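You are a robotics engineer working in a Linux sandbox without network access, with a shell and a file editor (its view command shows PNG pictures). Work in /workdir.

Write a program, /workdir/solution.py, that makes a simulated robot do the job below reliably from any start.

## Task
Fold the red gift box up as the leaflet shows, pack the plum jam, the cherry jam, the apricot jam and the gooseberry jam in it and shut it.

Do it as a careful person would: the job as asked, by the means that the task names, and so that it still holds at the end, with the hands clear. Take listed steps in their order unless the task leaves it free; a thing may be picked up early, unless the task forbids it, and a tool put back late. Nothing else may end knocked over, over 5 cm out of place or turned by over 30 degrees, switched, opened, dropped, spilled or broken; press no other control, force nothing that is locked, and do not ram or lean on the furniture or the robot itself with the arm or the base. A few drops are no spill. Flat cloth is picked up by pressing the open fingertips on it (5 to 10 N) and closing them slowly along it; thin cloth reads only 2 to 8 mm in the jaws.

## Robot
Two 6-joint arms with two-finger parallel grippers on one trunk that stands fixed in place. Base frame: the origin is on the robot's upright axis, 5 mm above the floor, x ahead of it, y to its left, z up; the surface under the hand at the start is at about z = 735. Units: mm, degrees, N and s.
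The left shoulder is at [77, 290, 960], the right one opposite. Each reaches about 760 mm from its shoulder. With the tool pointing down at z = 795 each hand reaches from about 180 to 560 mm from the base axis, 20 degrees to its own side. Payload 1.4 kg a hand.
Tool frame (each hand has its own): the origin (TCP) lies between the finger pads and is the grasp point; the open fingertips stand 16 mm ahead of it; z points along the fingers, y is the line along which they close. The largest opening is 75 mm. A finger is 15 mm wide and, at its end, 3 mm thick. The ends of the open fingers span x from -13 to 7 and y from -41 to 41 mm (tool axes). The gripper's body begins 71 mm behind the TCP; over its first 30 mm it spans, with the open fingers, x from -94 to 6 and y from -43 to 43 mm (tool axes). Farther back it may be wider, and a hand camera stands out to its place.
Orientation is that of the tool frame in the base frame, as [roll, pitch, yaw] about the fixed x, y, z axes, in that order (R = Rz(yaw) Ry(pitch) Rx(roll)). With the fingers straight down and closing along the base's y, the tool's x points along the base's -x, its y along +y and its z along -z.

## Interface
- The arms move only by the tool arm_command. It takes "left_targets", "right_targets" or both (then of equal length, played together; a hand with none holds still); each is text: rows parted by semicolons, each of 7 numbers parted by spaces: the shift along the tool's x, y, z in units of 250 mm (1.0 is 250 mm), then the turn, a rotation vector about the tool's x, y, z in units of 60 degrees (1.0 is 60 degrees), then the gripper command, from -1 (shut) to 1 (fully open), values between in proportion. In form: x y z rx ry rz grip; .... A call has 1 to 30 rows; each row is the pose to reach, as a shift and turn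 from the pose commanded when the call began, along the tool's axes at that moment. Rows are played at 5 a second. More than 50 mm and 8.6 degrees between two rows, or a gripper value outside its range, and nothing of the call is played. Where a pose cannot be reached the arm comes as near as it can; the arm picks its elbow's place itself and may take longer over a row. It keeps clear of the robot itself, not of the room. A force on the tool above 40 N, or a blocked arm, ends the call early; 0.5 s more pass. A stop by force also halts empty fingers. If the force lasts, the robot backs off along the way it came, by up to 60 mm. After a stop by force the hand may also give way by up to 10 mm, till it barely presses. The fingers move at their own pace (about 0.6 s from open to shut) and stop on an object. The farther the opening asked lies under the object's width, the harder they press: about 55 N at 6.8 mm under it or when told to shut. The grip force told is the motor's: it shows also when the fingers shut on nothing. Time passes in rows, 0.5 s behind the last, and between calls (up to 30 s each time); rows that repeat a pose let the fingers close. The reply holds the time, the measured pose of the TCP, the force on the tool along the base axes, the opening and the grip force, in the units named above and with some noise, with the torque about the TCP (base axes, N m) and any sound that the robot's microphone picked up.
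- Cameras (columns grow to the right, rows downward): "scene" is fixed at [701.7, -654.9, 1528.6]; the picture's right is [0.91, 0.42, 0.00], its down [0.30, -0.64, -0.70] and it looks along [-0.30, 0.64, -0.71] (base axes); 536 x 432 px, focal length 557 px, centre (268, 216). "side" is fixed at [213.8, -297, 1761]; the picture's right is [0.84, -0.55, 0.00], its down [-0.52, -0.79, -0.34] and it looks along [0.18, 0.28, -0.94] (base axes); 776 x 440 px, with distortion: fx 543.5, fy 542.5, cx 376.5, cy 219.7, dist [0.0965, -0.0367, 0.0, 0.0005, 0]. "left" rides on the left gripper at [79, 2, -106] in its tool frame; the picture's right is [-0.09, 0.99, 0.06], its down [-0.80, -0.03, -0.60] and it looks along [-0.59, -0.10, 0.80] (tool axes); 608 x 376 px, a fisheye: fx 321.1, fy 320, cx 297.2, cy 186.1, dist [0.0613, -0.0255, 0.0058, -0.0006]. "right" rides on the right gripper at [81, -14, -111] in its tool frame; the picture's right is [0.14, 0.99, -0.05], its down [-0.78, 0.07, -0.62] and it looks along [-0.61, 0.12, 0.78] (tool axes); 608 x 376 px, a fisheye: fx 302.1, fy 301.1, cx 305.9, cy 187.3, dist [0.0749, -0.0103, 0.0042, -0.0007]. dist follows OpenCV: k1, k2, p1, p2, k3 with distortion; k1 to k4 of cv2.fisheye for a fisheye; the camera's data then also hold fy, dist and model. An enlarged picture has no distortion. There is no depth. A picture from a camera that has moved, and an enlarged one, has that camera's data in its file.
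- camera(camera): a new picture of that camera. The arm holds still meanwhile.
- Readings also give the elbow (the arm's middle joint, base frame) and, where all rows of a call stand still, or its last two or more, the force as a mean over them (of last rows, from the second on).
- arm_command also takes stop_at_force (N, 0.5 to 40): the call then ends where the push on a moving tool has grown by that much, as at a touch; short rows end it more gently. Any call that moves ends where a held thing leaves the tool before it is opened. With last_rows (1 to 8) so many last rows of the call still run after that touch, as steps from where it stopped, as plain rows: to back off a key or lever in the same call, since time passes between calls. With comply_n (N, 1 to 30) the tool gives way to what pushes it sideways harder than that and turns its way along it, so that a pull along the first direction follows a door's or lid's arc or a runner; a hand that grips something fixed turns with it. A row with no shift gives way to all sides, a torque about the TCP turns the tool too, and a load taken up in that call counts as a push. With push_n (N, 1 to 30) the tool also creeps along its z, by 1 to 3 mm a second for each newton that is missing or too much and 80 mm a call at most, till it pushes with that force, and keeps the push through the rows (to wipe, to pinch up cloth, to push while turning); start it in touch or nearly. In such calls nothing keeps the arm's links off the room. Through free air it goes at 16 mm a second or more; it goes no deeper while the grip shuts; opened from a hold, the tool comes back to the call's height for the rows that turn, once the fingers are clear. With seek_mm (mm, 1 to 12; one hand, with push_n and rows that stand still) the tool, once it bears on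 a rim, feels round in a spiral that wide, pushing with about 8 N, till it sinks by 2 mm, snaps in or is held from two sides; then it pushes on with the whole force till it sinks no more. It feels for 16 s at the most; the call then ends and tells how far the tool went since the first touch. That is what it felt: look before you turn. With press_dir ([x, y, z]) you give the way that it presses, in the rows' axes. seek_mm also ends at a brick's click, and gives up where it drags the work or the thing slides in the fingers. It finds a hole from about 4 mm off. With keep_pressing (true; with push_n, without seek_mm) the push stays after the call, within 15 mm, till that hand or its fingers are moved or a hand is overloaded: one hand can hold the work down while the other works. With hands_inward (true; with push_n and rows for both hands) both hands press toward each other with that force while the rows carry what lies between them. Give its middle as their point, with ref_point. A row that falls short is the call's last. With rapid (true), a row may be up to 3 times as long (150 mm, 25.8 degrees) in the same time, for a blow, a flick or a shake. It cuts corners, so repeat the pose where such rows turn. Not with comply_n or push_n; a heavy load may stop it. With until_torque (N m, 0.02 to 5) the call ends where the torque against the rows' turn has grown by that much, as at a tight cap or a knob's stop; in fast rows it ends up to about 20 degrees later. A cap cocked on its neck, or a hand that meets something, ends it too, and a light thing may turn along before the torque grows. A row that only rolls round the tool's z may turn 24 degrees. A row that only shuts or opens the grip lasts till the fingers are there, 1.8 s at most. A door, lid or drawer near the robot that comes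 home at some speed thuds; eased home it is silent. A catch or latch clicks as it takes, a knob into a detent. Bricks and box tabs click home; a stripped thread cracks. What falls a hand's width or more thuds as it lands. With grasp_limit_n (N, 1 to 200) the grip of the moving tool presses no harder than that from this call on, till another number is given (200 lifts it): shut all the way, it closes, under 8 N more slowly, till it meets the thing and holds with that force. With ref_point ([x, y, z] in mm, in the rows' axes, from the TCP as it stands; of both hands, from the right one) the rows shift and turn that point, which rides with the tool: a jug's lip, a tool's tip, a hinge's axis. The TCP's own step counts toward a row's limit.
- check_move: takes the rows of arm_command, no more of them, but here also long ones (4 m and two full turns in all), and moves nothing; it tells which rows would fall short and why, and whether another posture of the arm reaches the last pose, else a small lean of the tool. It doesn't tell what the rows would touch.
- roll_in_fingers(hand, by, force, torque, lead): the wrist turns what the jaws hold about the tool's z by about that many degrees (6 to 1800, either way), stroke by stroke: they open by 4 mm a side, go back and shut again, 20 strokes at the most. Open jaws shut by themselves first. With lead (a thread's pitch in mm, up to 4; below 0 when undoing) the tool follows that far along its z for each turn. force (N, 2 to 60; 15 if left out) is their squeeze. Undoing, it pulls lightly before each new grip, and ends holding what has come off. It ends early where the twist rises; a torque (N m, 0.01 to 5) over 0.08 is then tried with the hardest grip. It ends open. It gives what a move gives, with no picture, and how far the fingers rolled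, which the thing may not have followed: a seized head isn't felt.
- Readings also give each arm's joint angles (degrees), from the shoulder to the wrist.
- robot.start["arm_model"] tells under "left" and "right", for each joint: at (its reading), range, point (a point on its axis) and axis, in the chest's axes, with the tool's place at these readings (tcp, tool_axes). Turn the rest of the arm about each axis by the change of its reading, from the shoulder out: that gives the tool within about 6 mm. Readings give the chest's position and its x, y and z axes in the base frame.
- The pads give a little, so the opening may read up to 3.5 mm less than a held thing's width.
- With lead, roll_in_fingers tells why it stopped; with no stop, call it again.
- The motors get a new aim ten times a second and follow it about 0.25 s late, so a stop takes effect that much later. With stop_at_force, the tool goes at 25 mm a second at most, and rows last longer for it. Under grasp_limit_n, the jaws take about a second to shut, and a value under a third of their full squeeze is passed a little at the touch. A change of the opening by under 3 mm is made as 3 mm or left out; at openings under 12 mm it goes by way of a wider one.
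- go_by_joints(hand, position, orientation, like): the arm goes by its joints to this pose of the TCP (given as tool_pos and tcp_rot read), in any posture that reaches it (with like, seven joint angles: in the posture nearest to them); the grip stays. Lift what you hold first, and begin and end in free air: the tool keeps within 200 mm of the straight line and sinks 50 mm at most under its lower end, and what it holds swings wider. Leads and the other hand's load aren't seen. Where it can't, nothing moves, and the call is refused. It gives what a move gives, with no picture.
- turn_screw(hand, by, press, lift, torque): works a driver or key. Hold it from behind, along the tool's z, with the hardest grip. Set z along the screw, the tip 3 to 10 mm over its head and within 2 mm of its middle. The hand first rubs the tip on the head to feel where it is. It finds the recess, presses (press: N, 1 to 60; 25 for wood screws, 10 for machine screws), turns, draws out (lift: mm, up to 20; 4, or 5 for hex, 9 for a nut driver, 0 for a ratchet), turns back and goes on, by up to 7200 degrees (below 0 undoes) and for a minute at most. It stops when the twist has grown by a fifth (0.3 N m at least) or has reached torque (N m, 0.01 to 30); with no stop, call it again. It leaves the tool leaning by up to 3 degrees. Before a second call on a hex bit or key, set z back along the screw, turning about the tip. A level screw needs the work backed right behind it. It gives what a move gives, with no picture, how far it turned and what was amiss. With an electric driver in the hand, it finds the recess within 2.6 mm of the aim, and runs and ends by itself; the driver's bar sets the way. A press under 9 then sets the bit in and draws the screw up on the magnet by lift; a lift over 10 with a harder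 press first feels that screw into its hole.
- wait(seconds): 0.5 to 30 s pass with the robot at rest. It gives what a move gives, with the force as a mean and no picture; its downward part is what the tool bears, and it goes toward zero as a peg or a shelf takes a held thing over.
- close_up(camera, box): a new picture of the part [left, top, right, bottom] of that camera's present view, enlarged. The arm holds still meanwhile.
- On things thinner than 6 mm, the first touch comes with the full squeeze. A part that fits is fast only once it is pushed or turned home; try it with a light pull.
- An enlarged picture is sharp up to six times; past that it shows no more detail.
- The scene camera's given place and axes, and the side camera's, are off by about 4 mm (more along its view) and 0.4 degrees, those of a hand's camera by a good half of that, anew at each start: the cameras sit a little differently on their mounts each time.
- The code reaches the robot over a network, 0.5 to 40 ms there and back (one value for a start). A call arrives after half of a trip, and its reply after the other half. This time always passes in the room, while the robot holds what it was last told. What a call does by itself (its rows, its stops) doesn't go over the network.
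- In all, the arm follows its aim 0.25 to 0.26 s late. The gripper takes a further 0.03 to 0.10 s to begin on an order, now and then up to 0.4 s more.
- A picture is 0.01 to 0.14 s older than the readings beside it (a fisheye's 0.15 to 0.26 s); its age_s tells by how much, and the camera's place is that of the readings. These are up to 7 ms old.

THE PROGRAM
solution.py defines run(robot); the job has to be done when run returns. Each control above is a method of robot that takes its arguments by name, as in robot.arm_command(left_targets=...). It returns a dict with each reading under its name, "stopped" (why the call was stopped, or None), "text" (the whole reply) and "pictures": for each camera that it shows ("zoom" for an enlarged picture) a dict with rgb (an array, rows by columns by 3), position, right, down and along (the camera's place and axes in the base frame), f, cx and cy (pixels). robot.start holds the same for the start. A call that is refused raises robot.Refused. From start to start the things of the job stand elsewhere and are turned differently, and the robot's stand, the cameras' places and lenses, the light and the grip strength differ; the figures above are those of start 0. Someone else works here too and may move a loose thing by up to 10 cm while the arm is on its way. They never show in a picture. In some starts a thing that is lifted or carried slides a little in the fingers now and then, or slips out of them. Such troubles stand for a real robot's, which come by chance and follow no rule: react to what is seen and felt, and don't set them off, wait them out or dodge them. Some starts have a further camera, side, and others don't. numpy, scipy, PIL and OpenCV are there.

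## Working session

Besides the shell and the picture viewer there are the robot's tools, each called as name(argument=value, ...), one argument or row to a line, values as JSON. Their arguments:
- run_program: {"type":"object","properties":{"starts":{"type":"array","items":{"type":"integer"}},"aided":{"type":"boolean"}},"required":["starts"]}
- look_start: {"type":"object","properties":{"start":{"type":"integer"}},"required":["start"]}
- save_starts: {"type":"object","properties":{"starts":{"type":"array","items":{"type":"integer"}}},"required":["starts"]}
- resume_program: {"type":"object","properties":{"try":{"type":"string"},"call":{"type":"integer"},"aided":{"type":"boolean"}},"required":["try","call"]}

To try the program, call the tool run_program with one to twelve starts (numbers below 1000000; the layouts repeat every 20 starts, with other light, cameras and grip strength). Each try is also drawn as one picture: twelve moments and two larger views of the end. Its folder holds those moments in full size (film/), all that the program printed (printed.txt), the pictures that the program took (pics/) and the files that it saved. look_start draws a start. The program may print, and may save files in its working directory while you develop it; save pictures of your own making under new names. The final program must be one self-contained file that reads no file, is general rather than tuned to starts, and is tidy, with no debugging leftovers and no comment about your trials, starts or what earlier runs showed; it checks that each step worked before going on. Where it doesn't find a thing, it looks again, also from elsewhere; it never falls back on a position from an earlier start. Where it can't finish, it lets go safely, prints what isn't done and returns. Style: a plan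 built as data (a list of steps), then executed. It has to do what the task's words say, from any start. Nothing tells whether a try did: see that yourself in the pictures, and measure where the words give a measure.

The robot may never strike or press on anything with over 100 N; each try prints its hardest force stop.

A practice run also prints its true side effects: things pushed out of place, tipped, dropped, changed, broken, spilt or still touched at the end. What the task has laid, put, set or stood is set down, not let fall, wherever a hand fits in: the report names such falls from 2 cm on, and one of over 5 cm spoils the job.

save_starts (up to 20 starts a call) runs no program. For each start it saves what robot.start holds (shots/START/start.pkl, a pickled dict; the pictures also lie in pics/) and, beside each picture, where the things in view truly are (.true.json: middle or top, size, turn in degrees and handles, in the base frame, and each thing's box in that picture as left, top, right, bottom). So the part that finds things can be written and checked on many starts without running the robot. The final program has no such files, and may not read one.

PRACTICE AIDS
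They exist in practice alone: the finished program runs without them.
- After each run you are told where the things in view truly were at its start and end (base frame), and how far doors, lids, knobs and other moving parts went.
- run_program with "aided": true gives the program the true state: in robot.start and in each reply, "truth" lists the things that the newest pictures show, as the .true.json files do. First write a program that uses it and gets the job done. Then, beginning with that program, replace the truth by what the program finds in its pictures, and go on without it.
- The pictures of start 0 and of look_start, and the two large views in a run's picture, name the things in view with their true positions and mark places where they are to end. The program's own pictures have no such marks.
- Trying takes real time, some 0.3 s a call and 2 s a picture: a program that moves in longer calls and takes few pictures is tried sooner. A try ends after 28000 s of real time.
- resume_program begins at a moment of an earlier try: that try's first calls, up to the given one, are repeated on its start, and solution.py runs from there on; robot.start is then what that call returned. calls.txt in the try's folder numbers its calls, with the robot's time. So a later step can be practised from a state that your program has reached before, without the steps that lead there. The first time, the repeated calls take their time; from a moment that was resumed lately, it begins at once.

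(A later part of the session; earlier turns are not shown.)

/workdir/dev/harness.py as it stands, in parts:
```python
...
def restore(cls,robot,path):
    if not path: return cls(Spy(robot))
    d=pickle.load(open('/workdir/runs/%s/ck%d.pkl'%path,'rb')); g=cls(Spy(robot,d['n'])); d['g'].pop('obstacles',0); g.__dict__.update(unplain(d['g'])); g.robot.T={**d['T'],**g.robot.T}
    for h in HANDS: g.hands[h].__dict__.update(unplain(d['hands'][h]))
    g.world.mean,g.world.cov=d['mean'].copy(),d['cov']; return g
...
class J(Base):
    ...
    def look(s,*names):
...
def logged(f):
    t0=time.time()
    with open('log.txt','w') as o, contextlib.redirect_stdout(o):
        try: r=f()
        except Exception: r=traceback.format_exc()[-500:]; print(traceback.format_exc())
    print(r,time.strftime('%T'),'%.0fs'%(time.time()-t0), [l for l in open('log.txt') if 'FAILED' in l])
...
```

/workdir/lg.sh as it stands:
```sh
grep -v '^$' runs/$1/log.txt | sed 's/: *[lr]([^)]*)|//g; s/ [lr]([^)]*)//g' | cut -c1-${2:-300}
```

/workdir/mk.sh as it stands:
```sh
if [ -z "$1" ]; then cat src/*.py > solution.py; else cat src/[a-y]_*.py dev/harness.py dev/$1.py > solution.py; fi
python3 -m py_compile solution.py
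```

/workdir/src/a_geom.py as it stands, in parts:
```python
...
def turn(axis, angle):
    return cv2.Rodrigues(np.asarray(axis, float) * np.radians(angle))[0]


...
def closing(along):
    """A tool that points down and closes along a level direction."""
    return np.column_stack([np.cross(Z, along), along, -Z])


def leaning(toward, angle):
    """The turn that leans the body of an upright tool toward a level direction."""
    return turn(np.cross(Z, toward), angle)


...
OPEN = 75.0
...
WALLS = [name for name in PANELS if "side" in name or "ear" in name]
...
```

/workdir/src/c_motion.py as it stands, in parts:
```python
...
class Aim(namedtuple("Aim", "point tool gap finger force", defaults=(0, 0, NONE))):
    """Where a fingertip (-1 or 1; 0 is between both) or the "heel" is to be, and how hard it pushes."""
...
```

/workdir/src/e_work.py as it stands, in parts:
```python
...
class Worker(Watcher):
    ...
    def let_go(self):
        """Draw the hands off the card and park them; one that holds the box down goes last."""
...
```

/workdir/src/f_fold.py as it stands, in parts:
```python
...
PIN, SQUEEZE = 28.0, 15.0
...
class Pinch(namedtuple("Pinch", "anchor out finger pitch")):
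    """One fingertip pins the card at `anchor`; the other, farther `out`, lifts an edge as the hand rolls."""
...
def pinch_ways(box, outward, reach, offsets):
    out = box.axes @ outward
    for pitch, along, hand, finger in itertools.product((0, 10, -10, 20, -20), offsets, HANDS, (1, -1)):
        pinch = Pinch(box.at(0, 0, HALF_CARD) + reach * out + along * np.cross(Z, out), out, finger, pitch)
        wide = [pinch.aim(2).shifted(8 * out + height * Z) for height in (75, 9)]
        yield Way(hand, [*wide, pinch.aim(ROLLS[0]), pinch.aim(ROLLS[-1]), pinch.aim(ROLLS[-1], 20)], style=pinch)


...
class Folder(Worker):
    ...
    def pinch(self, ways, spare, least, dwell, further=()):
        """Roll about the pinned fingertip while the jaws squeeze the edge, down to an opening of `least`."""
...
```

```bash
cd /workdir && cat runs/073_start0/log.txt | cut -c240-700; cat src/e_work.py; cat src/c_motion.py
```

```text
F28/9: top=9 inner=9 l(-4,112,0 g67)|16 F27/7: top=12 inner=11 l(-3,111,0 g67)|16 F26/15: top=11 inner=12 l(-4,113,-1 g66)|[[-1.   0.2  0.2]






6 F28/16: top=11 inner=12 l(-2,112,-1 g66)|16 F29/15:  l(-2,112,-1 g66)|[[-1.   0.2  0.2]






6 F27/14: top=11 inner=12 l(-4,120,-1 g59)|[[-1.   0.2  0.2]






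66)|16 F28/10: top=11 inner=12 l(-16,113,0 g66)|16 F28/10: top=12 l(-16,113,-1 g66)|[[-1.   0.2  0.2]




# ---------------------------------------------------------------- finding room

WORK = np.array([361, -15, -6.0])  # the pose of the box at which both arms have the most room
LEEWAY = np.array([15, 45, 7.0])
AMPLE = 6.0

# `hand` goes through `aims` and leaves through `back`, while the other hand, if any, rests at `hold`.
Way = namedtuple("Way", "hand aims back hold style", defaults=((), None, None))


def pins(box, hand, spots, press, gap=0):
    """Aims that press the fingertips on flat card; a shut hand may lean over its side."""
    home = Y if hand == "left" else -Y
    spins = (0,) if gap else (90, -90, 45, -45, 0)
    for (u, v), lean, yaw, spin in itertools.product(spots, (25, 10), (0, 30, -30, 60, -60), spins):
        back = turn(Z, yaw) @ box.axes @ home
        tool = leaning(back, lean) @ turn(Z, spin) @ closing(np.cross(Z, back))
        yield Aim(box.at(u, v, HALF_CARD + 1), tool, gap, 0, -press * Z)


def dragging(hand, grip, steps):
    aims = [grip.carried(steps[0], step) for step in steps]
    pulls = [end.but(force=grip.force + 0.4 * norm(grip.force) * unit(end.point - start.point))
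             for start, end in zip(aims, aims[1:])]
    return Way(hand, [grip, *pulls], [pulls[-1].shifted(60 * Z)], style=steps[-1].pose)


class Worker(Watcher):
    """The robot, finding room to work on the box and holding it still."""

    holding = None

    def room_alone(self, hand, aims, spare=PANELS):
        return self.room(hand, aims, self.parked(other(hand)), spare)

    def choose(self, ways, holds=None, spare=(), ample=AMPLE):
        """The first way with ample room, or else the roomiest, and its room.

        The arm keeps off the panels to `spare`; `holds` gives the other hand's choices.
        """
        most, best, rests = 0, None, {}
        for way in ways:
            aims, mate = [*way.aims, *way.back], other(way.hand)
            alone = self.room_alone(way.hand, aims[::-1], spare)
            if alone <= most:
                continue
            if holds and mate not in rests:
                rests[mate] = [(self.room_alone(mate, [hold.but(point=hold.point + 5 * Z), hold.shifted(60 * Z)]), hold)
                               for hold in holds(self.world.box, mate)]
            for room, hold in rests.get(mate, [(alone, None)]):
                if hold and room > most:
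                    room = min(room, alone, self.room(way.hand, aims[::-1], hold))
                if room > most:
                    most, best = room, way._replace(hold=hold)
                if most > ample:
                    return most, best
        return most, best

    def clearance(self, box):
        """How far the box stays from the other things and from tipping off the table."""
        return min(cdist(box.cloud(), self.obstacles(())).min(initial=99) - 14, box.place[0] - self.table_edge - 70)

    def poses(self):
        """Where the box stands or can be slid to, the best first, and the room to ask for there."""
        box = self.world.box
        grid = WORK + list(itertools.product(range(-56, 33, 8), range(-80, 161, 40), range(-12, 13, 6)))
        now = min(0, self.clearance(box))
        rated = [(norm((box.pose - WORK) / LEEWAY) - 2 - now / 10, box.pose, 0)]
        rated += [(norm((pose - WORK) / LEEWAY) - min(0, clear) / 3, pose, AMPLE)
                  for pose in grid if (clear := self.clearance(box.moved(pose))) > -7]
        for _, pose, wanted in sorted(rated, key=first):
            if all(self.clearance(box.moved(step)) > now - 7 for step in np.linspace(pose, box.pose, 5)):
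                yield pose, wanted

    def arrange(self, plan):
        """Get the way from `plan(box)`, after sliding the box to where there is room for it."""
        if self.lost:
            self.look(*HINGES)
        for _ in range(8):
            found = []
            for pose, wanted in self.poses():
                with self.world.supposing(pose) as box:
                    room, way = plan(box)
                if room > 0 == wanted:
                    return way
                found.append((room, pose))
                if room > wanted:
                    break
            room, pose = max(found, key=first)
            if room <= 0:
                raise NoRoom("the arms have no room for it")
            self.slide(pose)
            self.look()
        raise Trouble("the box doesn't slide where it should")

    def sliding_ways(self, box, pose):
        """Two fingertips drag flat card; a locked front wall is gripped."""
        steps = [box.moved(step) for step in np.linspace(box.pose, pose, 4)]
        for hand in HANDS:
            grips = [Aim(box.at(u, 73, 28), leaning(-box.axes[:, 0], tilt) @ closing(box.axes[:, 1]))
                     for tilt in (10, 0, 20) for u in (0, 30)]
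            for grip in grips if box.locked else pins(box, hand, [(0, -30), (0, 20), (0, -180)], 14, 70):
                if self.room_alone(hand, [grip.but(gap=max(grip.gap, 40))]) > 0:
                    yield dragging(hand, grip, steps)

    def swivelling_way(self, box, pose):
        """One hand pins the floor; the other draws one flat end round by its far edge."""
        swing = np.clip(pose[2] - box.yaw, -25, 25)
        steps = [box.moved(box.pose + step * Z) for step in np.linspace(0, swing + 6 * np.sign(swing), 6)]
        if (box.locked or abs(swing) < (3 if norm((pose - box.pose)[:2]) < 20 else 12)
                or min(map(self.clearance, steps[:-1])) < min(0, self.clearance(box)) - 7):
            return None
        hand, spot = ("left", (100, 165)) if swing > 0 else ("right", (142, -215))
        if swing > 0 and box.angles["front"] > 10:
            return None
        grips = (grip.but(point=grip.point - 3 * Z) for grip in pins(box, hand, [spot], 7))
        return self.choose((dragging(hand, grip, steps) for grip in grips),
                           lambda box, hand: pins(box, hand, [(0, 0)], 9), PANELS)[1]

    def slide(self, pose):
        """Turn the box toward a pose, or slide it as far there as one hand can."""
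        box = self.world.box
        ways = (self.choose(self.sliding_ways(box, box.pose + share * (pose - box.pose)))[1] for share in (1, 0.6, 0.3))
        way = self.swivelling_way(box, pose) or next(filter(None, ways), None)
        if not way:
            raise NoRoom("no hand can slide the box")
        if way.hold:
            self.pin(other(way.hand), way.hold)
        wide = 40 if box.locked else way.aims[0].gap
        self.trace(f"slide {pose}")
        self.pin(way.hand, way.aims[0].but(gap=wide))
        self.move(way.hand, way.aims[0], rest=3)
        self.follow(way.hand, way.aims[1:], stride=10)
        self.move(way.hand, way.aims[-1].but(gap=wide, force=way.aims[0].force), rest=2)
        self.world.mean[[0, 1, 3]] = way.style
        self.let_go()

    def pin(self, hand, aim):
        self.holding = hand
        self.travel(hand, aim.shifted(70 * Z), grasp_limit_n=200)
        self.move(hand, aim.shifted(6 * Z), rest=0)
        self.move(hand, aim.shifted(NONE), aim, stride=4, rest=0)

    def let_go(self):
        """Draw the hands off the card and park them; one that holds the box down goes last."""
        for hand in sorted(HANDS, key=lambda hand: hand == self.holding):
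            state = self.hands[hand]
            if not state.known:
                self.regain(hand)
                with suppress(Trouble):
                    self.move(hand, state.aim.but(gap=min(state.aim.gap + 25, OPEN)), rest=2, grasp_limit_n=200)
            aim = state.aim.shifted(3 * Z)
            if state.aim.force.any() or self.air(hand, [self.solve(hand, aim)], aim.gap) < 0:
                exits = [[aim.backed(back), aim.backed(back).shifted((70 - back / 2) * Z)] for back in (50, 25, 0)]
                with suppress(Trouble):
                    self.move(hand, aim, *max(exits, key=lambda aims: min(self.room(hand, aims), 0)), rest=0)
            self.park(hand)

    def begin(self, ways, holds=None, spare=()):
        """Choose among `ways(box)`, hold the box down and go to the first aim."""
        way = self.arrange(lambda box: self.choose(ways(box), holds, spare))
        if way.hold:
            self.pin(other(way.hand), way.hold)
        self.travel(way.hand, way.aims[0], grasp_limit_n=200)
        return way

    def follow(self, hand, aims, stride=8):
        for aim in aims:
            self.move(hand, aim, stride=stride, rest=0)
            self.trace("", hand)

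    def stroke(self, ways, holds, dwell, stride=8):
        """Bend the card, let the crease settle for `dwell` seconds, and ease it back."""
        way = self.begin(ways, holds)
        self.follow(way.hand, way.aims[1:], stride)
        self.wait(dwell)
        self.move(way.hand, *way.back, stride=10)


# ---------------------------------------------------------------- moving

def other(hand):
    return HANDS[hand == "left"]


class Trouble(Exception):
    """A step didn't go as planned."""


class NoRoom(Trouble):
    """An arm can't get where it is needed."""


class Aim(namedtuple("Aim", "point tool gap finger force", defaults=(0, 0, NONE))):
    """Where a fingertip (-1 or 1; 0 is between both) or the "heel" is to be, and how hard it pushes."""

    @property
    def offset(self):
        return HEEL if self.finger == "heel" else TIP + Y * self.finger * self.gap / 2

    @property
    def tcp(self):
        return self.point - self.tool @ self.offset

    def but(self, **changes):
        return self._replace(**changes)

    def by(self, finger):
        return self.but(finger=finger, point=self.tcp + self.tool @ self.but(finger=finger).offset)

    def shifted(self, shift):
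        return self.but(point=self.point + shift, force=NONE)

    def carried(self, box, moved):
        return self.but(point=moved.at(*box.local(self.point)), tool=moved.axes @ box.axes.T @ self.tool)

    def backed(self, distance):
        return self.shifted(-distance * self.tool[:, 2])

    def steps_to(self, end, stride):
        start = self.by(end.finger)
        spin = rotvec(end.tool @ start.tool.T)
        count = max(norm(end.point - start.point) / stride, norm(spin) / min(stride, 6),
                    norm(end.force - start.force) / 5, abs(end.gap - start.gap) / 15, 1)
        return [Aim(start.point + f * (end.point - start.point), turn(spin, f) @ start.tool,
                    start.gap + f * (end.gap - start.gap), end.finger, start.force + f * (end.force - start.force))
                for f in np.linspace(0, 1, int(np.ceil(count)) + 1)[1:]]


class Hand:
    """What one hand was last told."""

    def __init__(self, arm, start):
        self.told = arm.angles(start[arm.hand + "_joint angles"])
        frames = arm.forward(self.told)
        self.aim = Aim(frames.tcp + frames.tool @ TIP, frames.tool, OPEN)
        self.drift = np.zeros(6)
        self.known = False


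class Rig:
    """The robot, moved in true coordinates with its errors, friction and softness made up for."""

    def __init__(self, robot):
        self.robot, self.reading = robot, dict(robot.start)
        self.fixed = {name: picture for name, picture in robot.start["pictures"].items() if name not in HANDS}
        self.arms = {hand: Arm(hand, robot.start) for hand in HANDS}
        self.hands = {hand: Hand(self.arms[hand], robot.start) for hand in HANDS}
        self.world = World(self.arms, table=739)
        self.things = {}  # points on all that must not be touched, by name
        self.cargo = {}  # points on the packed jars, in the box frame
        self.carrying = None  # the hand that holds a jar
        self.clicks = 0

    def call(self, control, **arguments):
        reply = getattr(self.robot, control)(**arguments)
        self.reading.update(reply)
        self.clicks += reply["text"].count("click")
        return reply

    def wait(self, seconds):
        self.call("wait", seconds=seconds)

    def joints(self, hand):
        return self.arms[hand].angles(self.reading[hand + "_joint angles"])

    def gap(self, hand):
        return max(0.0, float(self.reading[hand + "_finger_gap"]))

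    def where(self, hand, finger=0):
        frames = self.world.frames(hand, self.joints(hand))
        return Aim(frames.tcp + frames.tool @ TIP, frames.tool, self.gap(hand)).by(finger)

    def solve(self, hand, aim):
        return self.world.joints_for(hand, aim.tcp, aim.tool)

    def mate_balls(self, hand, aim=None):
        mate = other(hand)
        q, gap = (self.joints(mate), self.gap(mate)) if aim is None else (self.solve(mate, aim), aim.gap)
        return arm_balls(self.arms[mate].forward(q), gap)

    def allowance(self, hand, q, gap, mate):
        """How far a posture is from being refused; a degree short of a joint's limit counts as 2 mm."""
        balls = arm_balls(self.arms[hand].forward(q), gap)
        return min(2 * self.arms[hand].slack(q) - 4, gap_to_shelf(balls) - 16,
                   gap_between(balls, mate) - 10, gap_between(balls, MAST), gap_between(balls[:22], balls[-5:]) - 3)

    def obstacles(self, panels):
        box = self.world.box
        cargo = [box.on("floor", points) for points in self.cargo.values() if "floor" in panels]
        return np.vstack([box.standing(panels), *self.things.values(), *cargo])

    def room_at(self, hand, q, gap, mate, obstacles):
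        frames = self.world.frames(hand, q)
        balls = arm_balls(frames, gap)
        body = balls[2 * len(FINGER_BALLS):]
        return min(self.allowance(hand, q, gap, mate), gap_to_shelf(balls) - 6,
                   gap_to_points(frames, gap, obstacles) + 3, np.min(body[:, 2] - body[:, 3]) - self.world.mean[2])

    def room(self, hand, aims, beside=None, spare=()):
        """The least room at some aims, with the other hand where it is or `beside`, and panels to `spare`."""
        least, mate, obstacles = np.inf, self.mate_balls(hand, beside), self.obstacles(spare)
        for aim in aims:
            q = self.solve(hand, aim)
            least = min(least, self.room_at(hand, q, aim.gap, mate, obstacles))
            if aim.force.any():
                least = min(least, q[2] + 48, self.allowance(hand, q + self.give(hand, q, aim), aim.gap, mate))
            if least < -15:
                break
        return least

    def give(self, hand, q, aim):
        """How far the joints have to be told beyond a posture for the hand to push as aimed."""
        return np.degrees(self.arms[hand].levers(q, aim.offset) @ aim.force / STIFFNESS)

    def lag(self, hand, q, aim):
        arm = self.arms[hand]
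        return FRICTION_LAG + LOAD_LAG * abs(arm.levers(q, aim.offset) @ aim.force - arm.weight_torque(q))

    def play(self, hand, postures, **options):
        """Run the arm through (joint angles, opening) pairs, a row each unless they lie too far apart."""
        arm, state = self.arms[hand], self.hands[hand]
        postures = [(np.clip(q, arm.low + 0.5, arm.high - 0.5), gap) for q, gap in postures]
        while postures:
            starts = [state.told] + [q for q, _ in postures]
            postures = [(step, gap) for start, (q, gap) in zip(starts, postures) for step in arm.rows(start, q)]
            origin, rows = arm.forward(state.told), []
            for q, gap in postures[:30]:
                frames = arm.forward(q)
                row = np.r_[(frames.tcp - origin.tcp) @ origin.tool / 250, rotvec(origin.tool.T @ frames.tool) / 60,
                            np.clip(2 * gap / OPEN - 1, -1, 1)]
                rows.append(" ".join(f"{value:.6f}" for value in row))
            try:
                reply = self.call("arm_command", **{hand + "_targets": "; ".join(rows)}, **options)
                stop = reply["stopped"] or "out of reach" * ("out of reach" in reply["text"])
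            except self.robot.Refused as refusal:
                state.aim = self.where(hand)
                raise Trouble(f"a move was refused: {refusal}") from refusal
            state.told, played = q, len(rows)
            if "left the tool" in stop and not self.carrying:  # only card that slid between the jaws
                self.regain(hand)
                self.regain(other(hand), self.hands[other(hand)].told)
                played = int(re.search(r"row (\d+)|$", stop)[1] or 1)
            elif stop:
                self.carrying = None if "left the tool" in stop else self.carrying
                for name, each in self.hands.items():
                    each.told, each.aim, each.known = self.joints(name), self.where(name), False
                raise Trouble(f"the {hand} arm stopped: {stop}")
            postures = postures[played:]

    def posture(self, hand, aim, before):
        """What to tell the joints for an aim, and where they should then be."""
        state, q = self.hands[hand], self.solve(hand, aim)
        state.drift = np.clip(state.drift + (q - before) / 0.15, -1, 1)
        return q + self.lag(hand, q, aim) * state.drift + self.give(hand, q, aim), q

    def move(self, hand, *aims, stride=15, rest=1, jaws=None, **options):
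        """Go straight through the aims; `jaws` is an opening to ask for in place of theirs."""
        state, rows = self.hands[hand], []
        q = self.solve(hand, state.aim)
        for aim in aims:
            for step in state.aim.steps_to(aim, stride):
                told, q = self.posture(hand, step, q)
                rows.append((told, step.gap if jaws is None else jaws))
            state.aim = aim
        self.play(hand, rows + rows[-1:] * rest, **options)

    def settle(self, hand, ways=np.eye(3), within=1.8, jaws=None):
        """Ease out what friction and swing have left of the last move, along the ways that matter."""
        state = self.hands[hand]
        for _ in range(4):
            now, goal = self.joints(hand), self.solve(hand, state.aim)
            if norm(np.atleast_2d(ways) @ (self.where(hand).tcp - state.aim.tcp)) < within:
                break
            off = abs(goal - now) > 0.4 * FRICTION_LAG
            state.drift = np.where(off, np.sign(goal - now), state.drift / 2)
            lag = self.lag(hand, goal, state.aim) * state.drift
            ramp = np.linspace(now + 0.8 * lag, np.where(off, goal + 1.15 * lag, now + lag), 3)
            self.play(hand, [(q, state.aim.gap if jaws is None else jaws) for q in ramp])

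    def air(self, hand, postures, gap):
        """The least free air round the arm and what it carries in some postures."""
        mate, obstacles = self.mate_balls(hand), self.obstacles(PANELS)
        frames = [self.world.frames(hand, q) for q in postures]
        tcps = np.array([each.tcp for each in frames])
        return min(min(self.room_at(hand, q, gap, mate, obstacles[:0]) for q in postures),
                   min(gap_to_points(each, gap, obstacles) for each in frames) - 8,
                   cdist(tcps, obstacles).min(initial=99) - (38 if self.carrying else 10),
                   tcps[:, 2].min() - self.world.mean[2] - 25)

    def travel(self, hand, aim, insist=False, **options):
        """Go through free air to an aim, by a detour if the direct way is blocked."""
        state = self.hands[hand]
        if not state.known:
            self.regain(hand)
        start, end, gap = self.solve(hand, state.aim), self.solve(hand, aim), max(aim.gap, state.aim.gap)
        lifts = [np.array([side, *lift, 0, 0, 0]) for side in (0, -15 * self.arms[hand].signs[0])
                 for lift in ((-8, 2), (-16, 4), (-12, -10), (-28, 7), (-22, -20), (-38, -15))]
        ways = [[start, end]] + [[start, start + lift, end + lift, end] for lift in lifts]
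        ways += [[start, start + lift, self.solve(hand, self.parked(hand)), end + lift, end] for lift in lifts[:2]]
        wanted, rated = min(6, self.air(hand, [start, end], gap)), []
        for way in ways:
            steps = [np.linspace(a, b, int(abs(a - b).max() / 4) + 3) for a, b in zip(way, way[1:])]
            rated.append((self.air(hand, np.vstack(steps)[1:-1], gap), way))
            if rated[-1][0] >= wanted:
                break
        air, way = max(rated, key=first)
        if air < wanted - 12 and not insist:
            raise NoRoom(f"no free way for the {hand} arm")
        jaws = options.pop("jaws", aim.gap)
        state.aim = aim
        told, _ = self.posture(hand, aim, way[-2])
        self.play(hand, [(q, jaws) for q in way[1:-1] + [told] * 2], **options)

    def regain(self, hand, then=None):
        """A stop leaves the commanded pose unknown; give one outright, and go on to a posture."""
        state, arm = self.hands[hand], self.arms[hand]
        state.told, state.known = self.joints(hand), False
        q = np.clip(state.told, arm.low + 3, arm.high - 3)
        frames = arm.forward(q)
        angles = Rotation.from_matrix(frames.tool).as_euler("xyz", degrees=True)
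        with suppress(self.robot.Refused):
            self.call("go_by_joints", hand=hand, position=frames.tcp.tolist(), orientation=angles.tolist())
            state.told, state.known = q, True
        if then is not None:
            self.play(hand, [(step, state.aim.gap) for step in np.linspace(state.told, then, 5)[1:]])

    def parked(self, hand):
        side = self.arms[hand].signs[0]
        return Aim(np.array([300, 440 * side, 950.0]), pointing(25 * side, 10, 25 * side))

    def park(self, *hands):
        for hand in hands:
            if norm(self.hands[hand].aim.point - self.parked(hand).point) > 1 or not self.hands[hand].known:
                self.travel(hand, self.parked(hand).but(gap=self.hands[hand].aim.gap), insist=True)

    def bearing(self, hand, point):
        reach = point - self.arms[hand].foot
        return atan2d(reach[1], reach[0])

    def snap(self, source, around=None):
        """A new view; of a fixed camera, the part that holds the given points."""
        if around is None:
            picture = self.call("camera", camera=source)["pictures"][source]
        else:
            camera = Camera(self.fixed[source])
            pixels = camera.project(around)
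            half = np.max(np.ptp(pixels, axis=0) / camera.size) * camera.size / 2 + 28
            middle = np.clip((pixels.min(0) + pixels.max(0)) / 2, 20, camera.size - 20)
            part = np.clip([middle - half, middle + half], 0, camera.size).ravel()
            picture = self.call("close_up", camera=source, box=[int(edge) for edge in part])["pictures"]["zoom"]
        return View(source, picture, {hand: self.joints(hand) for hand in HANDS}, {hand: self.gap(hand) for hand in HANDS})

    def peer(self, hand, target, yaw, tilt, toward, height, ahead=25):
        """Take a hand camera's picture of a target; the angles count from the arm's own bearing."""
        bearing = self.bearing(hand, target)
        for lean, share in itertools.product((0, 10, 20, 30, 40), (1, 0.7, 0.3)):
            tool = (turn([sind(bearing), -cosd(bearing), 0], lean)
                    @ pointing(bearing + share * yaw, tilt, bearing + share * toward))
            aim = Aim(target - tool @ [-ahead, 0, height], tool, OPEN)
            if self.room(hand, [aim]) > 5 and cdist([aim.point], self.obstacles(PANELS)).min(initial=99) > 70:
                self.travel(hand, aim)
                self.wait(1)
                return self.snap(hand)
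        raise NoRoom(f"the {hand} camera can't be brought into view")
```

```bash
cd /workdir && sh lg.sh 072_start0 600 | tail -32
```

```text
: LS=86 LFE=34|: LS=87 LFE=65|: box=362,-49,-12 back=-1 lid=1 LS=90 LFE=100|: LFE=112|: LFE=126|: LS=89 LFE=140|
look back=0 lid=0 LS=84 LFE=84 s 0.95 p0.7/0.4 
cpu 1 [ck 499 4]
== 5 fold the right front ear in
: RS=81|: RS=87 RFE=26|: RS=88 RFE=58|: box=363,-48,-12 RS=92 RFE=105|: RFE=113|: RS=88 RFE=124|: RS=84 RFE=137|
look RFE=81 s 0.91 p0.2/0.1 
cpu 1 [ck 529 5]
== 6 fold the left back ear in
: LBE=34|: LBE=70|: box=363,-49,-12 front=-1 inner=1 LS=88 LBE=100|: inner=0 LS=89 LBE=113|: LS=88 LBE=126|: LS=87 LBE=136|
look box=363,-48,-12 LS=85 LBE=81 s 0.90 p0.3/0.1 
cpu 1 [ck 563 6]
== 7 fold the right back ear in
: box=363,-49,-12 front=0|: RS=78|: RS=79 RBE=29|: RS=85 RBE=62|: box=364,-49,-12 RS=88 RBE=104|: RS=87 RBE=112|: RS=86 RBE=125|: RBE=140|
look RS=84 RBE=84 s 0.91 p0.8/0.5 
cpu 1 [ck 593 7]
== 8 raise the front wall
-8: box=364,-44,-12 RBE=83|-6-4: top=1|0: top=2 inner=3|4: top=5 inner=5|8: top=7 inner=7|12: top=1 inner=0|
look  s 0.93 p0.2/0.5 
-8: box=365,-39,-12 LS=84|-6-40: top=3 inner=3|4: top=6 inner=5|8: top=7 inner=7|12: top=8 inner=9|16: top=0 inner=0|
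look top=1 s 0.90 p0.3/0.4 
-8: box=366,-35,-12|-6: top=0|-4: top=1|0: top=3 inner=3|4: top=5 inner=5|8: top=7 inner=8|12: top=9 inner=9|16: top=11 inner=11|20: top=0 inner=0|
look  s 0.92 p0.7/0.4 
-8: box=367,-29,-12|-6-40: top=2 inner=2|4: top=5 inner=5|8: top=6 inner=7|12: top=8 inner=9|16: top=0 inner=0|
look box=366,-30,-12 s 0.92 p0.5/0.5 
-8: box=367,-24,-12 top=1|-6-40: top=3 inner=3|4: top=5 inner=5|8: top=7 inner=7|12: top=1 inner=0|16
look LFE=83 s 0.92 p0.0/0.7 
-8: box=368,-19,-12 LBE=80|-6-40: top=3 inner=3|4: top=5 inner=5|8: top=6 inner=7|12: top=9 inner=10|16: top=11 inner=12|20: top=1 inner=0|
look box=368,-20,-12 s 0.92 p0.4/0.7 
-8: box=369,-15,-12 top=0|-6-4: top=1|0: top=3 inner=3|4: top=5 inner=5|8: top=7 inner=7|12: top=9 inner=9|16: top=1 inner=0|
look box=369,-17,-12 s 0.92 p0.7/0.7 
cpu 15 [ck 802 8]
FAILED 8 raise the front wall
```

```bash
cd /workdir && python3 -c "
import cv2,numpy as np
ims=[cv2.resize(cv2.imread('runs/073_start0/s%02d.png'%k),(600,250)) for k in range(8)]
cv2.imwrite('m.png',np.vstack([np.hstack(ims[i:i+2]) for i in range(0,8,2)]))"; for r in 072_start2 072_start7; do grep -A6 "== 8" runs/$r/log.txt | cut -c1-700; done
```

```text
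== 8 raise the front wall
-8: box=379,-16,-9 l(-10,122,-4 g62)|-6: inner=0 l(-8,124,-4 g60)|-4: top=1 l(-8,123,-2 g60)|0: top=3 inner=3 l(-7,122,-1 g60)|4: top=5 inner=5 l(-7,121,-1 g60)|8: top=8 inner=8 l(-6,121,-1 g59)|12: top=10 inner=10 l(-6,120,0 g59)|16: top=12 inner=12 l(-6,120,-1 g59)|20: top=14 inner=14 l(-6,120,0 g58)|24: top=15 inner=18 l(-6,121,0 g56)|28: top=10 inner=26 LS=83 LFE=85 l(-6,125,0 g51)|
look box=382,-21,-7 top=0 inner=9 LS=82 LFE=84 s 0.96 p0.6/-0.5 LFE+11 RBE-4 
-4: box=382,-19,-8 l(-9,112,-2 g71)|-4:  l(-9,113,-2 g70)|0: inner=10 l(-8,112,-1 g70)|4: top=2 inner=14 l(-8,111,-1 g70)|8: top=4 inner=18 l(-8,110,-1 g69)|12: top=7 inner=22 l(-8,109,0 g69)|16: top=8 inner=25 l(-8,109,0 g68)|20: top=11 inner=28 l(-7,108,0 g67)|24: top=12 inner=31 l(-7,110,0 g64)|28: box=383,-22,-7 top=11 inner=36 LS=86 LFE=82 l(-8,120,0 g55)|
look box=385,-26,-6 top=0 inner=20 LS=82 LFE=84 s 0.95 p0.3/0.3 LFE+14 RBE-4 
:  l(-6,196,6 g45)|: front=2 top=1 l(-5,157,5 g45)|: front=7 top=3 inner=23 l(-3,157,20 g45)|: front=14 top=5 inner=26 l(-4,153,35 g45)|: front=28 top=6 inner=28 l(-4,141,53 g45)|: front=44 l(-4,125,69 g45)|: front=60 RS=81 RFE=83 l(-4,103,81 g45)|: front=76 LFE=87 RS=80 RFE=86 l(-3,79,88 g45)|: front=90 LS=81 LFE=90 RFE=90 l(-3,57,87 g45)|: front=92 top=11 inner=36 LFE=99 RFE=97 l(-3,47,81 g45)|: top=14 inner=45 LFE=105 RFE=102 l(-3,42,74 g45)|: top=16 inner=65 RFE=103 l(-3,38,63 g45)|: inner=79 LFE=101 RFE=99 l(-3,40,54 g44)|
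look front=52 top=5 inner=47 LFE=84 RS=81 RFE=82 s 0.94 p0.3/0.3 LFE+13 RBE-5 
== 8 raise the front wall
-8: box=364,-9,-9 l(-21,122,-4 g63)|-6:  l(-21,122,-4 g62)|-4: top=1 l(-21,122,-4 g62)|0: top=3 inner=2 l(-21,121,-4 g62)|4: top=5 inner=5 l(-21,120,-4 g62)|8: top=8 inner=7 l(-21,120,-4 g62)|12: top=10 inner=10 l(-21,119,-4 g62)|16: top=12 inner=12 l(-20,120,-3 g59)|20: top=14 inner=14 l(-20,120,-3 g58)|24: box=365,-12,-9 inner=15 LS=83 LFE=75 l(-22,126,-3 g52)|28: box=365,-14,-8 top=10 inner=24 LFE=70 l(-20,128,-3 g50)|28:  l(-19,128,-3 g50)|
look box=364,-18,-8 top=0 inner=9 s 0.92 p0.9/-0.2 
-4: box=364,-15,-8 l(-22,116,-4 g68)|-4:  l(-23,116,-4 g68)|0: top=1 inner=12 l(-23,115,-4 g68)|4: top=3 inner=15 l(-23,115,-4 g67)|8: top=6 inner=18 l(-23,114,-4 g67)|12: top=8 inner=21 l(-23,113,-3 g66)|16: top=10 inner=24 l(-22,115,-3 g64)|20: top=12 inner=28 l(-22,116,-3 g60)|24: inner=34 l(-22,116,-3 g59)|28: box=364,-16,-8 top=11 inner=37 l(-21,118,-3 g57)|28: inner=38 l(-22,119,-4 g57)|
look box=364,-19,-8 top=1 inner=18 s 0.92 p0.9/-0.2 LFE-5 
: LS=84 LBE=80 l(2,200,4 g45)|: front=2 inner=19 l(-2,159,3 g45)|: front=8 top=3 inner=22 l(0,158,19 g45)|: front=16 top=5 inner=24 l(-1,153,35 g45)|: front=23 top=8 inner=29 l(-2,146,47 g45)|: front=42 inner=30 LS=83 LFE=79 LBE=78 l(-1,126,69 g45)|: front=57 LFE=83 RS=82 RFE=83 l(-1,106,79 g45)|: front=74 LFE=87 RFE=86 l(-1,83,85 g45)|: front=89 top=7 inner=28 LFE=89 RS=81 RFE=89 l(-1,61,84 g45)|: front=91 top=11 inner=34 LFE=91 RFE=91 l(-1,52,80 g45)|: top=15 inner=43 LFE=95 RFE=94 l(-1,47,73 g45)|: top=21 inner=59 l(-1,42,62 g45)|: inner=86 LFE=92 RFE=92 l(0,44,48 g44)|
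look front=51 top=8 inner=52 LFE=82 RFE=81 s 0.94 p0.4/-0.0 LFE-11 
```

View /workdir/m.png

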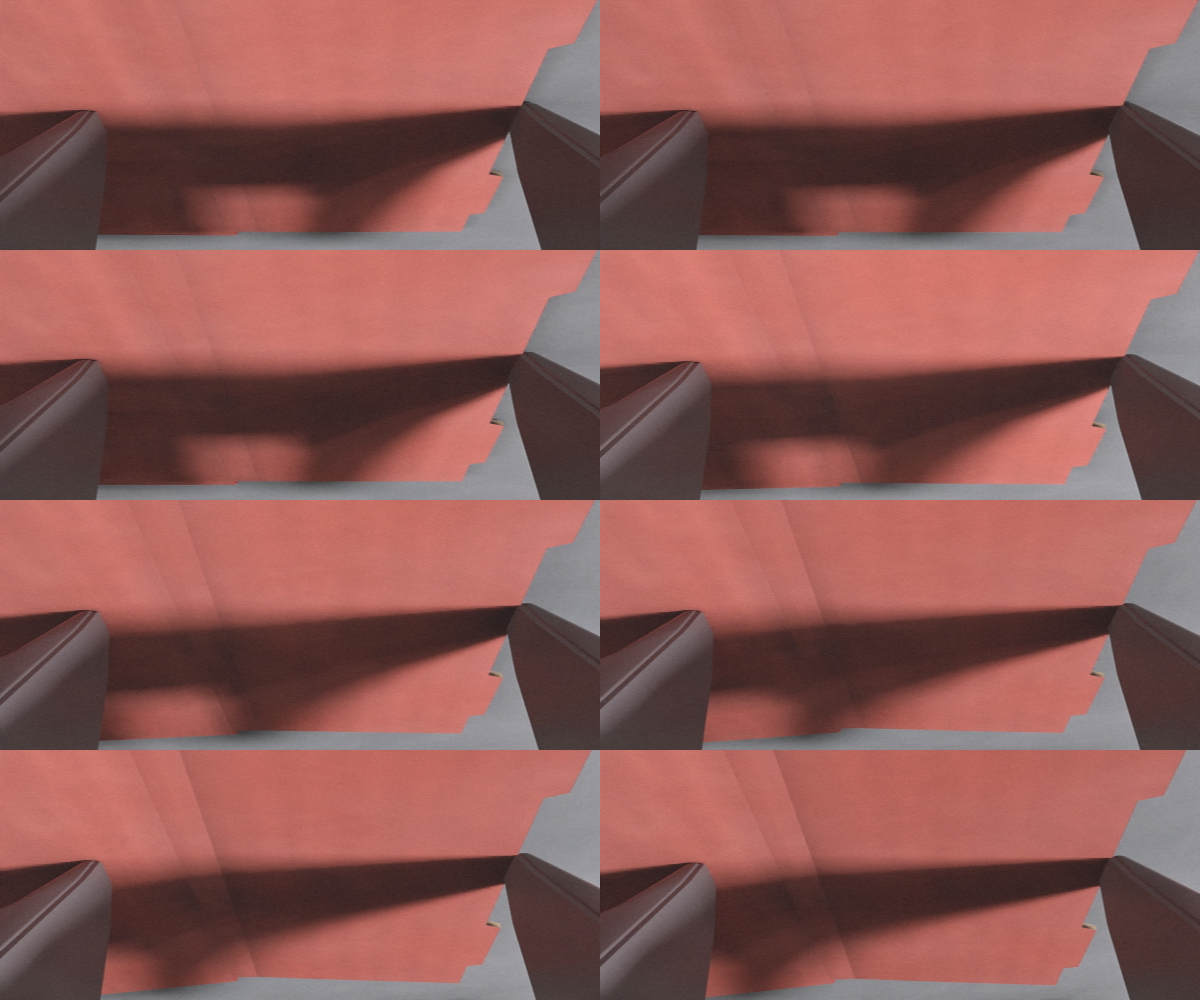

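```bash
cd /workdir && cat dev/harness.py && cat > dev/x8.py <<'EOF'
TW=[0]
def _aim(self, roll, gap=OPEN):
    tool = leaning(-self.out, roll) @ turn(Z, TW[0]*np.sign(self.pitch)) @ turn(self.out, self.pitch) @ closing(-self.finger * self.out)
    TW[1:]=[self.pitch,self.finger]
    return Aim(self.anchor, tool, gap, self.finger, -PIN * (Z + 0.22 * self.out))
Pinch.aim=_aim
def run(robot):
    g=restore(J,robot,('072_start0',593))
    def go():
        global ROLLS
        ROLLS=[-3,0,4,8,12,16,20,22]
        for tw in (6,0,6,0,-6,-6):
            TW[0]=tw; print('\ntwist',tw)
            g.pinch(lambda box: pinch_ways(box,Y,183.8-69,(0,)),WALLS,50,0); print(TW); g.let_go(); g.look('front')
    logged(go)
EOF
sh mk.sh x8
```

```text
# ---- dev harness
import pickle,time,os
np.set_printoptions(suppress=True,precision=1,linewidth=200)
TN={'front':'front wall','top':'wall top','inner':'inner wall','back':'back wall','lid':'lid','flap':'lid flap','left wing':'left lid wing','right wing':'right lid wing'}
AB={n:(''.join(w[0] for w in n.split()).upper() if ' ' in n else n) for n in HINGES}
class Spy:
    def __init__(s,robot,n=0):
        s.r=robot; s.start=robot.start; s.Refused=robot.Refused; s.n=n; s.T={}; s.note(robot.start); s.k=0
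    def note(s,r):
        now={t['name']:t for t in r.get('truth',[])}; s.T.update(now)
        if 'red gift box lid' in now and 'red gift box back wall' not in now and 'red gift box' in s.T:
            _,v,z=s.box().local(np.array(now['red gift box lid']['pivot'])); s.T['red gift box back wall']={'now':atan2d(z,-76.6-v)}
    def __getattr__(s,k):
        f=getattr(s.r,k)
        def g(**kw):
            s.n+=1; r=f(**kw); s.note(r)
            if 'out of reach' in r['text']: print([l for l in r['text'].split('\n') if 'reach' in l][0][-110:])
            for l in r['text'].split('\n'):
                if 'sound' in l or 'click' in l or 'thud' in l: print('  ~',l[:80])
            return r
        return g
    def box(s):
        b=s.T['red gift box']
        return Box(b['centre'],wrap(b['yaw']-180),{n:s.T.get('red gift box '+TN.get(n,n),{'now':0})['now'] for n in HINGES})
def plain(o):
    if isinstance(o,Aim): return ('Aim',tuple(o))
    if isinstance(o,dict): return {k:plain(v) for k,v in o.items()}
    return o
def unplain(o):
    if isinstance(o,tuple) and len(o)==2 and isinstance(o[0],str) and o[0]=='Aim': return Aim(*o[1])
    if isinstance(o,dict): return {k:unplain(v) for k,v in o.items()}
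    return o
def checkpoint(g,name):
    d={k:v for k,v in g.__dict__.items() if k not in('robot','arms','hands','world','views','last')}
    d['reading']={k:v for k,v in d['reading'].items() if k not in('pictures','truth')}
    pickle.dump(dict(n=g.robot.n,g=plain(d),hands={h:plain(v.__dict__) for h,v in g.hands.items()},mean=g.world.mean,cov=g.world.cov,T=g.robot.T),open(f'ck{g.robot.n}.pkl','wb')); print(f'[ck {g.robot.n} {name}]')
def restore(cls,robot,path):
    if not path: return cls(Spy(robot))
    d=pickle.load(open('/workdir/runs/%s/ck%d.pkl'%path,'rb')); g=cls(Spy(robot,d['n'])); d['g'].pop('obstacles',0); g.__dict__.update(unplain(d['g'])); g.robot.T={**d['T'],**g.robot.T}
    for h in HANDS: g.hands[h].__dict__.update(unplain(d['hands'][h]))
    g.world.mean,g.world.cov=d['mean'].copy(),d['cov']; return g
def show(g,tag,h=None,end='\n'):
    s=g.robot
    if not s.T: return
    b=s.box(); old=s.__dict__.get('old',{}); tl=s.T['red gift box']['tilt']
    new={'box':'%d,%d,%d'%(b.place[0],b.place[1],b.yaw)+(' tilt%d'%tl if tl else ''),**{AB[n]:'%d'%round(v) for n,v in b.angles.items()}}; s.old=new
    t=' '.join(f'{k}={v}' for k,v in new.items() if old.get(k,'0')!=v)
    if h: a=g.where(h,g.hands[h].aim.finger); t+=' %s(%d,%d,%d g%d)'%(h[0],*b.local(a.point).round(),round(a.gap))
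    print(tag,t,end=end)
def cheat(g,names=HINGES,pose=True):
    b=g.robot.box(); w=g.world
    if pose:
        for i,v in((0,b.place[0]),(1,b.place[1]),(3,b.yaw)): w.forget(i,v+g.__dict__.get('bias',np.zeros(4))[i],1)
    for n in names: w.forget(w.slot[n],b.angles[n],.5)
def shoot(g,src,around=None):
    v=g.snap(src,around); cv2.imwrite('s%02d.png'%g.robot.k,v.picture['rgb'][...,::-1]); g.robot.k+=1
def dumpviews(vs,name,**kw):
    pickle.dump(dict(views=[(v.source,v.picture,v.joints,v.gaps) for v in vs],**kw),open(name+'.pkl','wb'))
class Base(Packer):
    verbose=True
    def trace(s,tag,h=None):
        if s.verbose: show(s,'%s:'%(round(tag) if not isinstance(tag,str) else tag),h,end='|')
    def dump(s,views,kind,**kw):
        if views: dumpviews(views,'%s%04d'%(kind,s.robot.n),mean=s.world.mean.copy(),cov=s.world.cov.copy(),T=s.robot.T,bias=s.__dict__.get('bias',np.zeros(4)),things=s.things,cargo=s.cargo,jars=s.jars,jar_size=s.jar_size,**kw)
    def real(s): return hasattr(s.robot.r,'camera')
    def survey(s):
        super().survey()
        if s.robot.T: b=s.robot.box(); s.bias=s.world.mean[:4]-np.r_[b.place,b.yaw]; print('bias',s.bias); show(s,'')
    def name_jars(s,views,spots):
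        s.dump(views,'jars',spots=spots); r=super().name_jars(views,spots); T=s.robot.T
        print('jars',len(views),*['%s%s%s'%(n[0],(j[:3]-(s.bias[:3]+T[n+' jam']['centre'] if T else 0)).round().astype(int).tolist(),'L'*int(j[3]>0)+'!'*int(bool(T) and abs(j[3]-T[n+' jam']['tilt'])>20)) for n,j in r.items()]); return r
    def find_board(s,views):
        super().find_board(views); t=s.robot.T.get('jam board')
        if t: P=(s.things['board']-t['centre'])@turn(Z,t['yaw']); print('board',P.min(0)[:2],P.max(0)[:2],t['size'])
    def snap(s,*a):
        v=s.last=super().snap(*a); return v
    def spot_jar(s,h,n):
        try: p=super().spot_jar(h,n)
        finally: s.dump([s.last],'spot',jar=n)
        if s.robot.T: print('spot',h,p-s.bias[:3]-s.robot.T[n+' jam']['centre'],end=' ')
        return p
class J(Base):
    """Looks for real; with the truth at hand, tells the error and rescues a bad look."""
    def views_of_box(s,margin=0):
        vs=s.views=super().views_of_box(margin); return vs
    def look(s,*names):
        w=s.world; before=w.mean.copy(),w.cov.copy(); shares=[]; tr=w.track
        w.track=lambda *a:(shares.append(tr(*a)),shares[-1])[1]
        try: super().look(*names)
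        finally:
            del w.track; b=w.box; got=w.mean.copy(); show(s,'\nlook',end=' '); print('s',*['%.2f'%v for v in shares],end=' ')
            if s.robot.T:
                cheat(s); t=w.box; e={n:b.angles[n]-t.angles[n] for n in HINGES}; e['inner']+=e.pop('top'); p=norm((b.pose-t.pose)[:2])
                print('p%.1f/%.1f'%(p,b.yaw-t.yaw),*['%s%+d'%(AB[n],v) for n,v in e.items() if abs(v)>3.5],end=' ')
            else: print(b.pose.round(),*['%s=%d'%(AB[n],b.angles[n]) for n in names],end=' ')
            s.dump(s.views,'look',names=names,before=before,got=got)
            if s.robot.T and t.angles['lid']<85 and(p>8 or max(map(abs,e.values()))>25): print('RESCUE',end=' '); s.lost=False
            else: w.mean=got
            print()
def steps(g,a=0,b=99):
    for k,step in list(enumerate(PLAN))[a:b]:
        t=time.process_time(); print('\n==',k,step.title); ok=carry_out(g,step); print('cpu %.0f'%(time.process_time()-t),end=' '); checkpoint(g,k)
        if not ok: print('FAILED',k,step.title); return False
    return True
import sys,traceback,contextlib
def logged(f):
    t0=time.time()
    with open('log.txt','w') as o, contextlib.redirect_stdout(o):
        try: r=f()
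        except Exception: r=traceback.format_exc()[-500:]; print(traceback.format_exc())
    print(r,time.strftime('%T'),'%.0fs'%(time.time()-t0), [l for l in open('log.txt') if 'FAILED' in l])
def pick_ck(robot,*cks):
    """The checkpoint whose time matches this resumed moment."""
    if robot.start['t']<1: return None
    return min(cks,key=lambda c:abs(pickle.load(open('/workdir/runs/%s/ck%d.pkl'%c,'rb'))['g']['reading']['t']-robot.start['t']))
```

resume_program(
  try="072_start0",
  call=593,
  aided=true,
)

```text
start 0: the program ran to its end; ended at 1306 s after 168 calls; force stops 0; side effects: none; picture: runs/074_start0/film.png
truly, at the start (base frame, mm): red gift box middle [324.0, 86.0, 736.0], turned 172.0 degrees; plum jam middle [549.0, 5.0, 762.0], turned -7.0 degrees; red gift box inside top [324.0, 85.0, 738.0], turned 172.0 degrees; cherry jam middle [508.0, -134.0, 762.0], turned -163.0 degrees; apricot jam middle [525.0, -67.0, 762.0], turned -78.0 degrees; gooseberry jam middle [574.0, 80.0, 762.0], turned -99.0 degrees; red gift box front wall middle [339.0, 187.0, 736.0], turned to -0.0 degrees (shut 90.0, open 0.0); red gift box wall top middle [343.0, 216.0, 736.0], turned to -0.0 degrees (shut 90.0, open 0.0); red gift box right side middle [208.0, 103.0, 736.0], turned to 0.0 degrees (shut 90.0, open 0.0); red gift box right front ear middle [223.0, 205.0, 736.0], turned to -0.0 degrees (shut 90.0, open 0.0); red gift box inner wall middle [347.0, 244.0, 736.0], turned to -0.0 degrees (shut 90.0, open 0.0); red gift box left side middle [440.0, 69.0, 736.0], turned to 0.0 degrees (shut 90.0, open 0.0); red gift box back wall middle [309.0, -15.0, 736.0], turned to -0.0 degrees (shut 90.0, open 0.0); red gift box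 left front ear middle [455.0, 170.0, 736.0], turned to -0.0 degrees (shut 90.0, open 0.0); red gift box right back ear middle [193.0, 3.0, 736.0], turned to 0.0 degrees (shut 90.0, open 0.0); red gift box left back ear middle [425.0, -32.0, 736.0], turned to 0.0 degrees (shut 90.0, open 0.0)
truly, at the end (base frame, mm): red gift box middle [366.0, -34.0, 736.0], turned 168.0 degrees; plum jam middle [549.0, 5.0, 762.0], turned -7.0 degrees; red gift box inside top [366.0, -35.0, 738.0], turned 168.0 degrees; cherry jam middle [508.0, -134.0, 762.0], turned -163.0 degrees; apricot jam middle [525.0, -67.0, 762.0], turned -78.0 degrees; gooseberry jam middle [574.0, 80.0, 762.0], turned -99.0 degrees; red gift box lid flap middle [306.0, -319.0, 736.0], turned to 0.0 degrees (shut 90.0, open 0.0); red gift box lid middle [325.0, -229.0, 736.0], turned to 0.0 degrees (shut 90.0, open 0.0); red gift box left lid wing middle [429.0, -254.0, 736.0], turned to 0.1 degrees (shut 90.0, open 0.0); red gift box right lid wing middle [220.0, -210.0, 736.0], turned to 0.1 degrees (shut 90.0, open 0.0); red gift box back wall middle [345.0, -134.0, 736.0], turned to -0.0 degrees (shut 90.0, open 0.0); red gift box left back ear middle [415.0, -123.0, 764.0], turned to 80.7 degrees (shut 90.0, open 0.0); red gift box right back ear middle [286.0, -95.0, 765.0], turned to 83.2 degrees (shut 90.0, open 0.0); red gift box inner wall middle [399.0, 122.0, 739.0], turned to 6.2 degrees (shut 90.0, open 0.0); red gift box wall top middle [393.0, 95.0, 736.0], turned to 0.3 degrees (shut 90.0, open 0.0); red gift box right front ear middle [318.0, 56.0, 765.0], turned to 80.9 degrees (shut 90.0, open 0.0)
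truly, parts that move: red gift box front wall turns from 90 (shut) to 0 (open) degrees: -0 at the start, -0.1 to -0 on the way, -0 at the end; red gift box wall top turns from 90 (shut) to 0 (open) degrees: -0 at the start, -0 to 14.6 on the way, 0.3 at the end; red gift box right side turns from 90 (shut) to 0 (open) degrees: 0 at the start, 0 to 83.9 on the way, 83.8 at the end; red gift box right front ear turns from 90 (shut) to 0 (open) degrees: -0 at the start, -0 to 81.1 on the way, 80.9 at the end; red gift box inner wall turns from 90 (shut) to 0 (open) degrees: -0 at the start, -0 to 22.7 on the way, 6.2 at the end; red gift box left side turns from 90 (shut) to 0 (open) degrees: 0 at the start, 0 to 84.6 on the way, 84.5 at the end; red gift box back wall turns from 90 (shut) to 0 (open) degrees: -0 at the start, -0 to -0 on the way, -0 at the end; red gift box left front ear turns from 90 (shut) to 0 (open) degrees: -0 at the start, -0 to 83.8 on the way, 83.5 at the end
None 20:13:12 200s []
```

```bash
cd /workdir && sed 's/ l(\(-\?[0-9]*\),\([0-9]*\),\(-\?[0-9]*\) g\([0-9]*\))/ \2g\4/g; s/top=/t/g; s/inner=/i/g' runs/074_start0/log.txt | grep -v '^$'
```

```text
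twist 6
-3 F28/13: box=364,-47,-12 LS=85 LFE=84 LBE=81 RS=84 RFE=81 RBE=83 115g68|-3 F29/11:  116g68|0 F26/10: t1 114g68|4 F25/0:  115g52|8 F25/0:  114g33|[6, -10, -1]
look  s 0.91 p0.2/0.5 
twist 0
-3 F27/15: box=365,-44,-12 113g69|-3 F27/15:  113g69|0 F27/15: t2 i2 113g68|4 F27/14: t4 i4 112g68|8 F28/11: t6 i6 112g68|12 F25/0: t1 i0 112g42|[0, -10, -1]
look  s 0.92 p0.8/0.6 
twist 6
-3 F27/10: box=365,-42,-12 115g69|-3 F27/10:  115g69|0 F27/9: t2 i2 115g69|4 F26/0: t1 i1 116g48|[6, -10, -1]
look t0 i0 s 0.93 p0.5/0.6 
twist 0
-3 F27/16: box=366,-39,-12 LS=84 115g68|-3 F27/14:  115g68|0 F26/14: t2 i2 114g68|4 F27/13: t4 i4 114g68|8 F27/11: t6 i7 113g68|12 F28/10: t8 i8 113g67|16 F25/0: t1 i0 113g42|[0, -10, -1]
look box=366,-38,-12 s 0.92 p0.5/0.6 
twist -6
-3 F28/16: box=366,-36,-12 115g69|-3 F27/15:  115g69|0 F28/16: t2 i1 115g69|4 F27/13: t4 i4 114g69|8 F28/12: t7 i7 113g68|12 F28/10: t10 i9 113g68|16 F29/7: t12 i12 112g68|20 F27/14: t15 i15 113g66|22 F28/12: i18 112g65|22 F27/11:  113g65|[-6, -10, -1]
look t0 i4 s 0.93 p0.4/0.6 
twist -6
-3 F28/15: box=366,-34,-12 116g68|-3 F28/15:  116g68|0 F28/14: t1 i6 115g68|4 F27/13: t3 i8 114g68|8 F27/12: t6 i11 114g68|12 F27/8: t9 i14 113g67|16 F27/14: t11 i17 114g66|20 F29/12: t13 i20 113g65|22 F28/10: i22 113g64|22 F29/9: i23 113g64|[-6, -10, -1]
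look t0 i6 s 0.93 p0.4/0.6 
```

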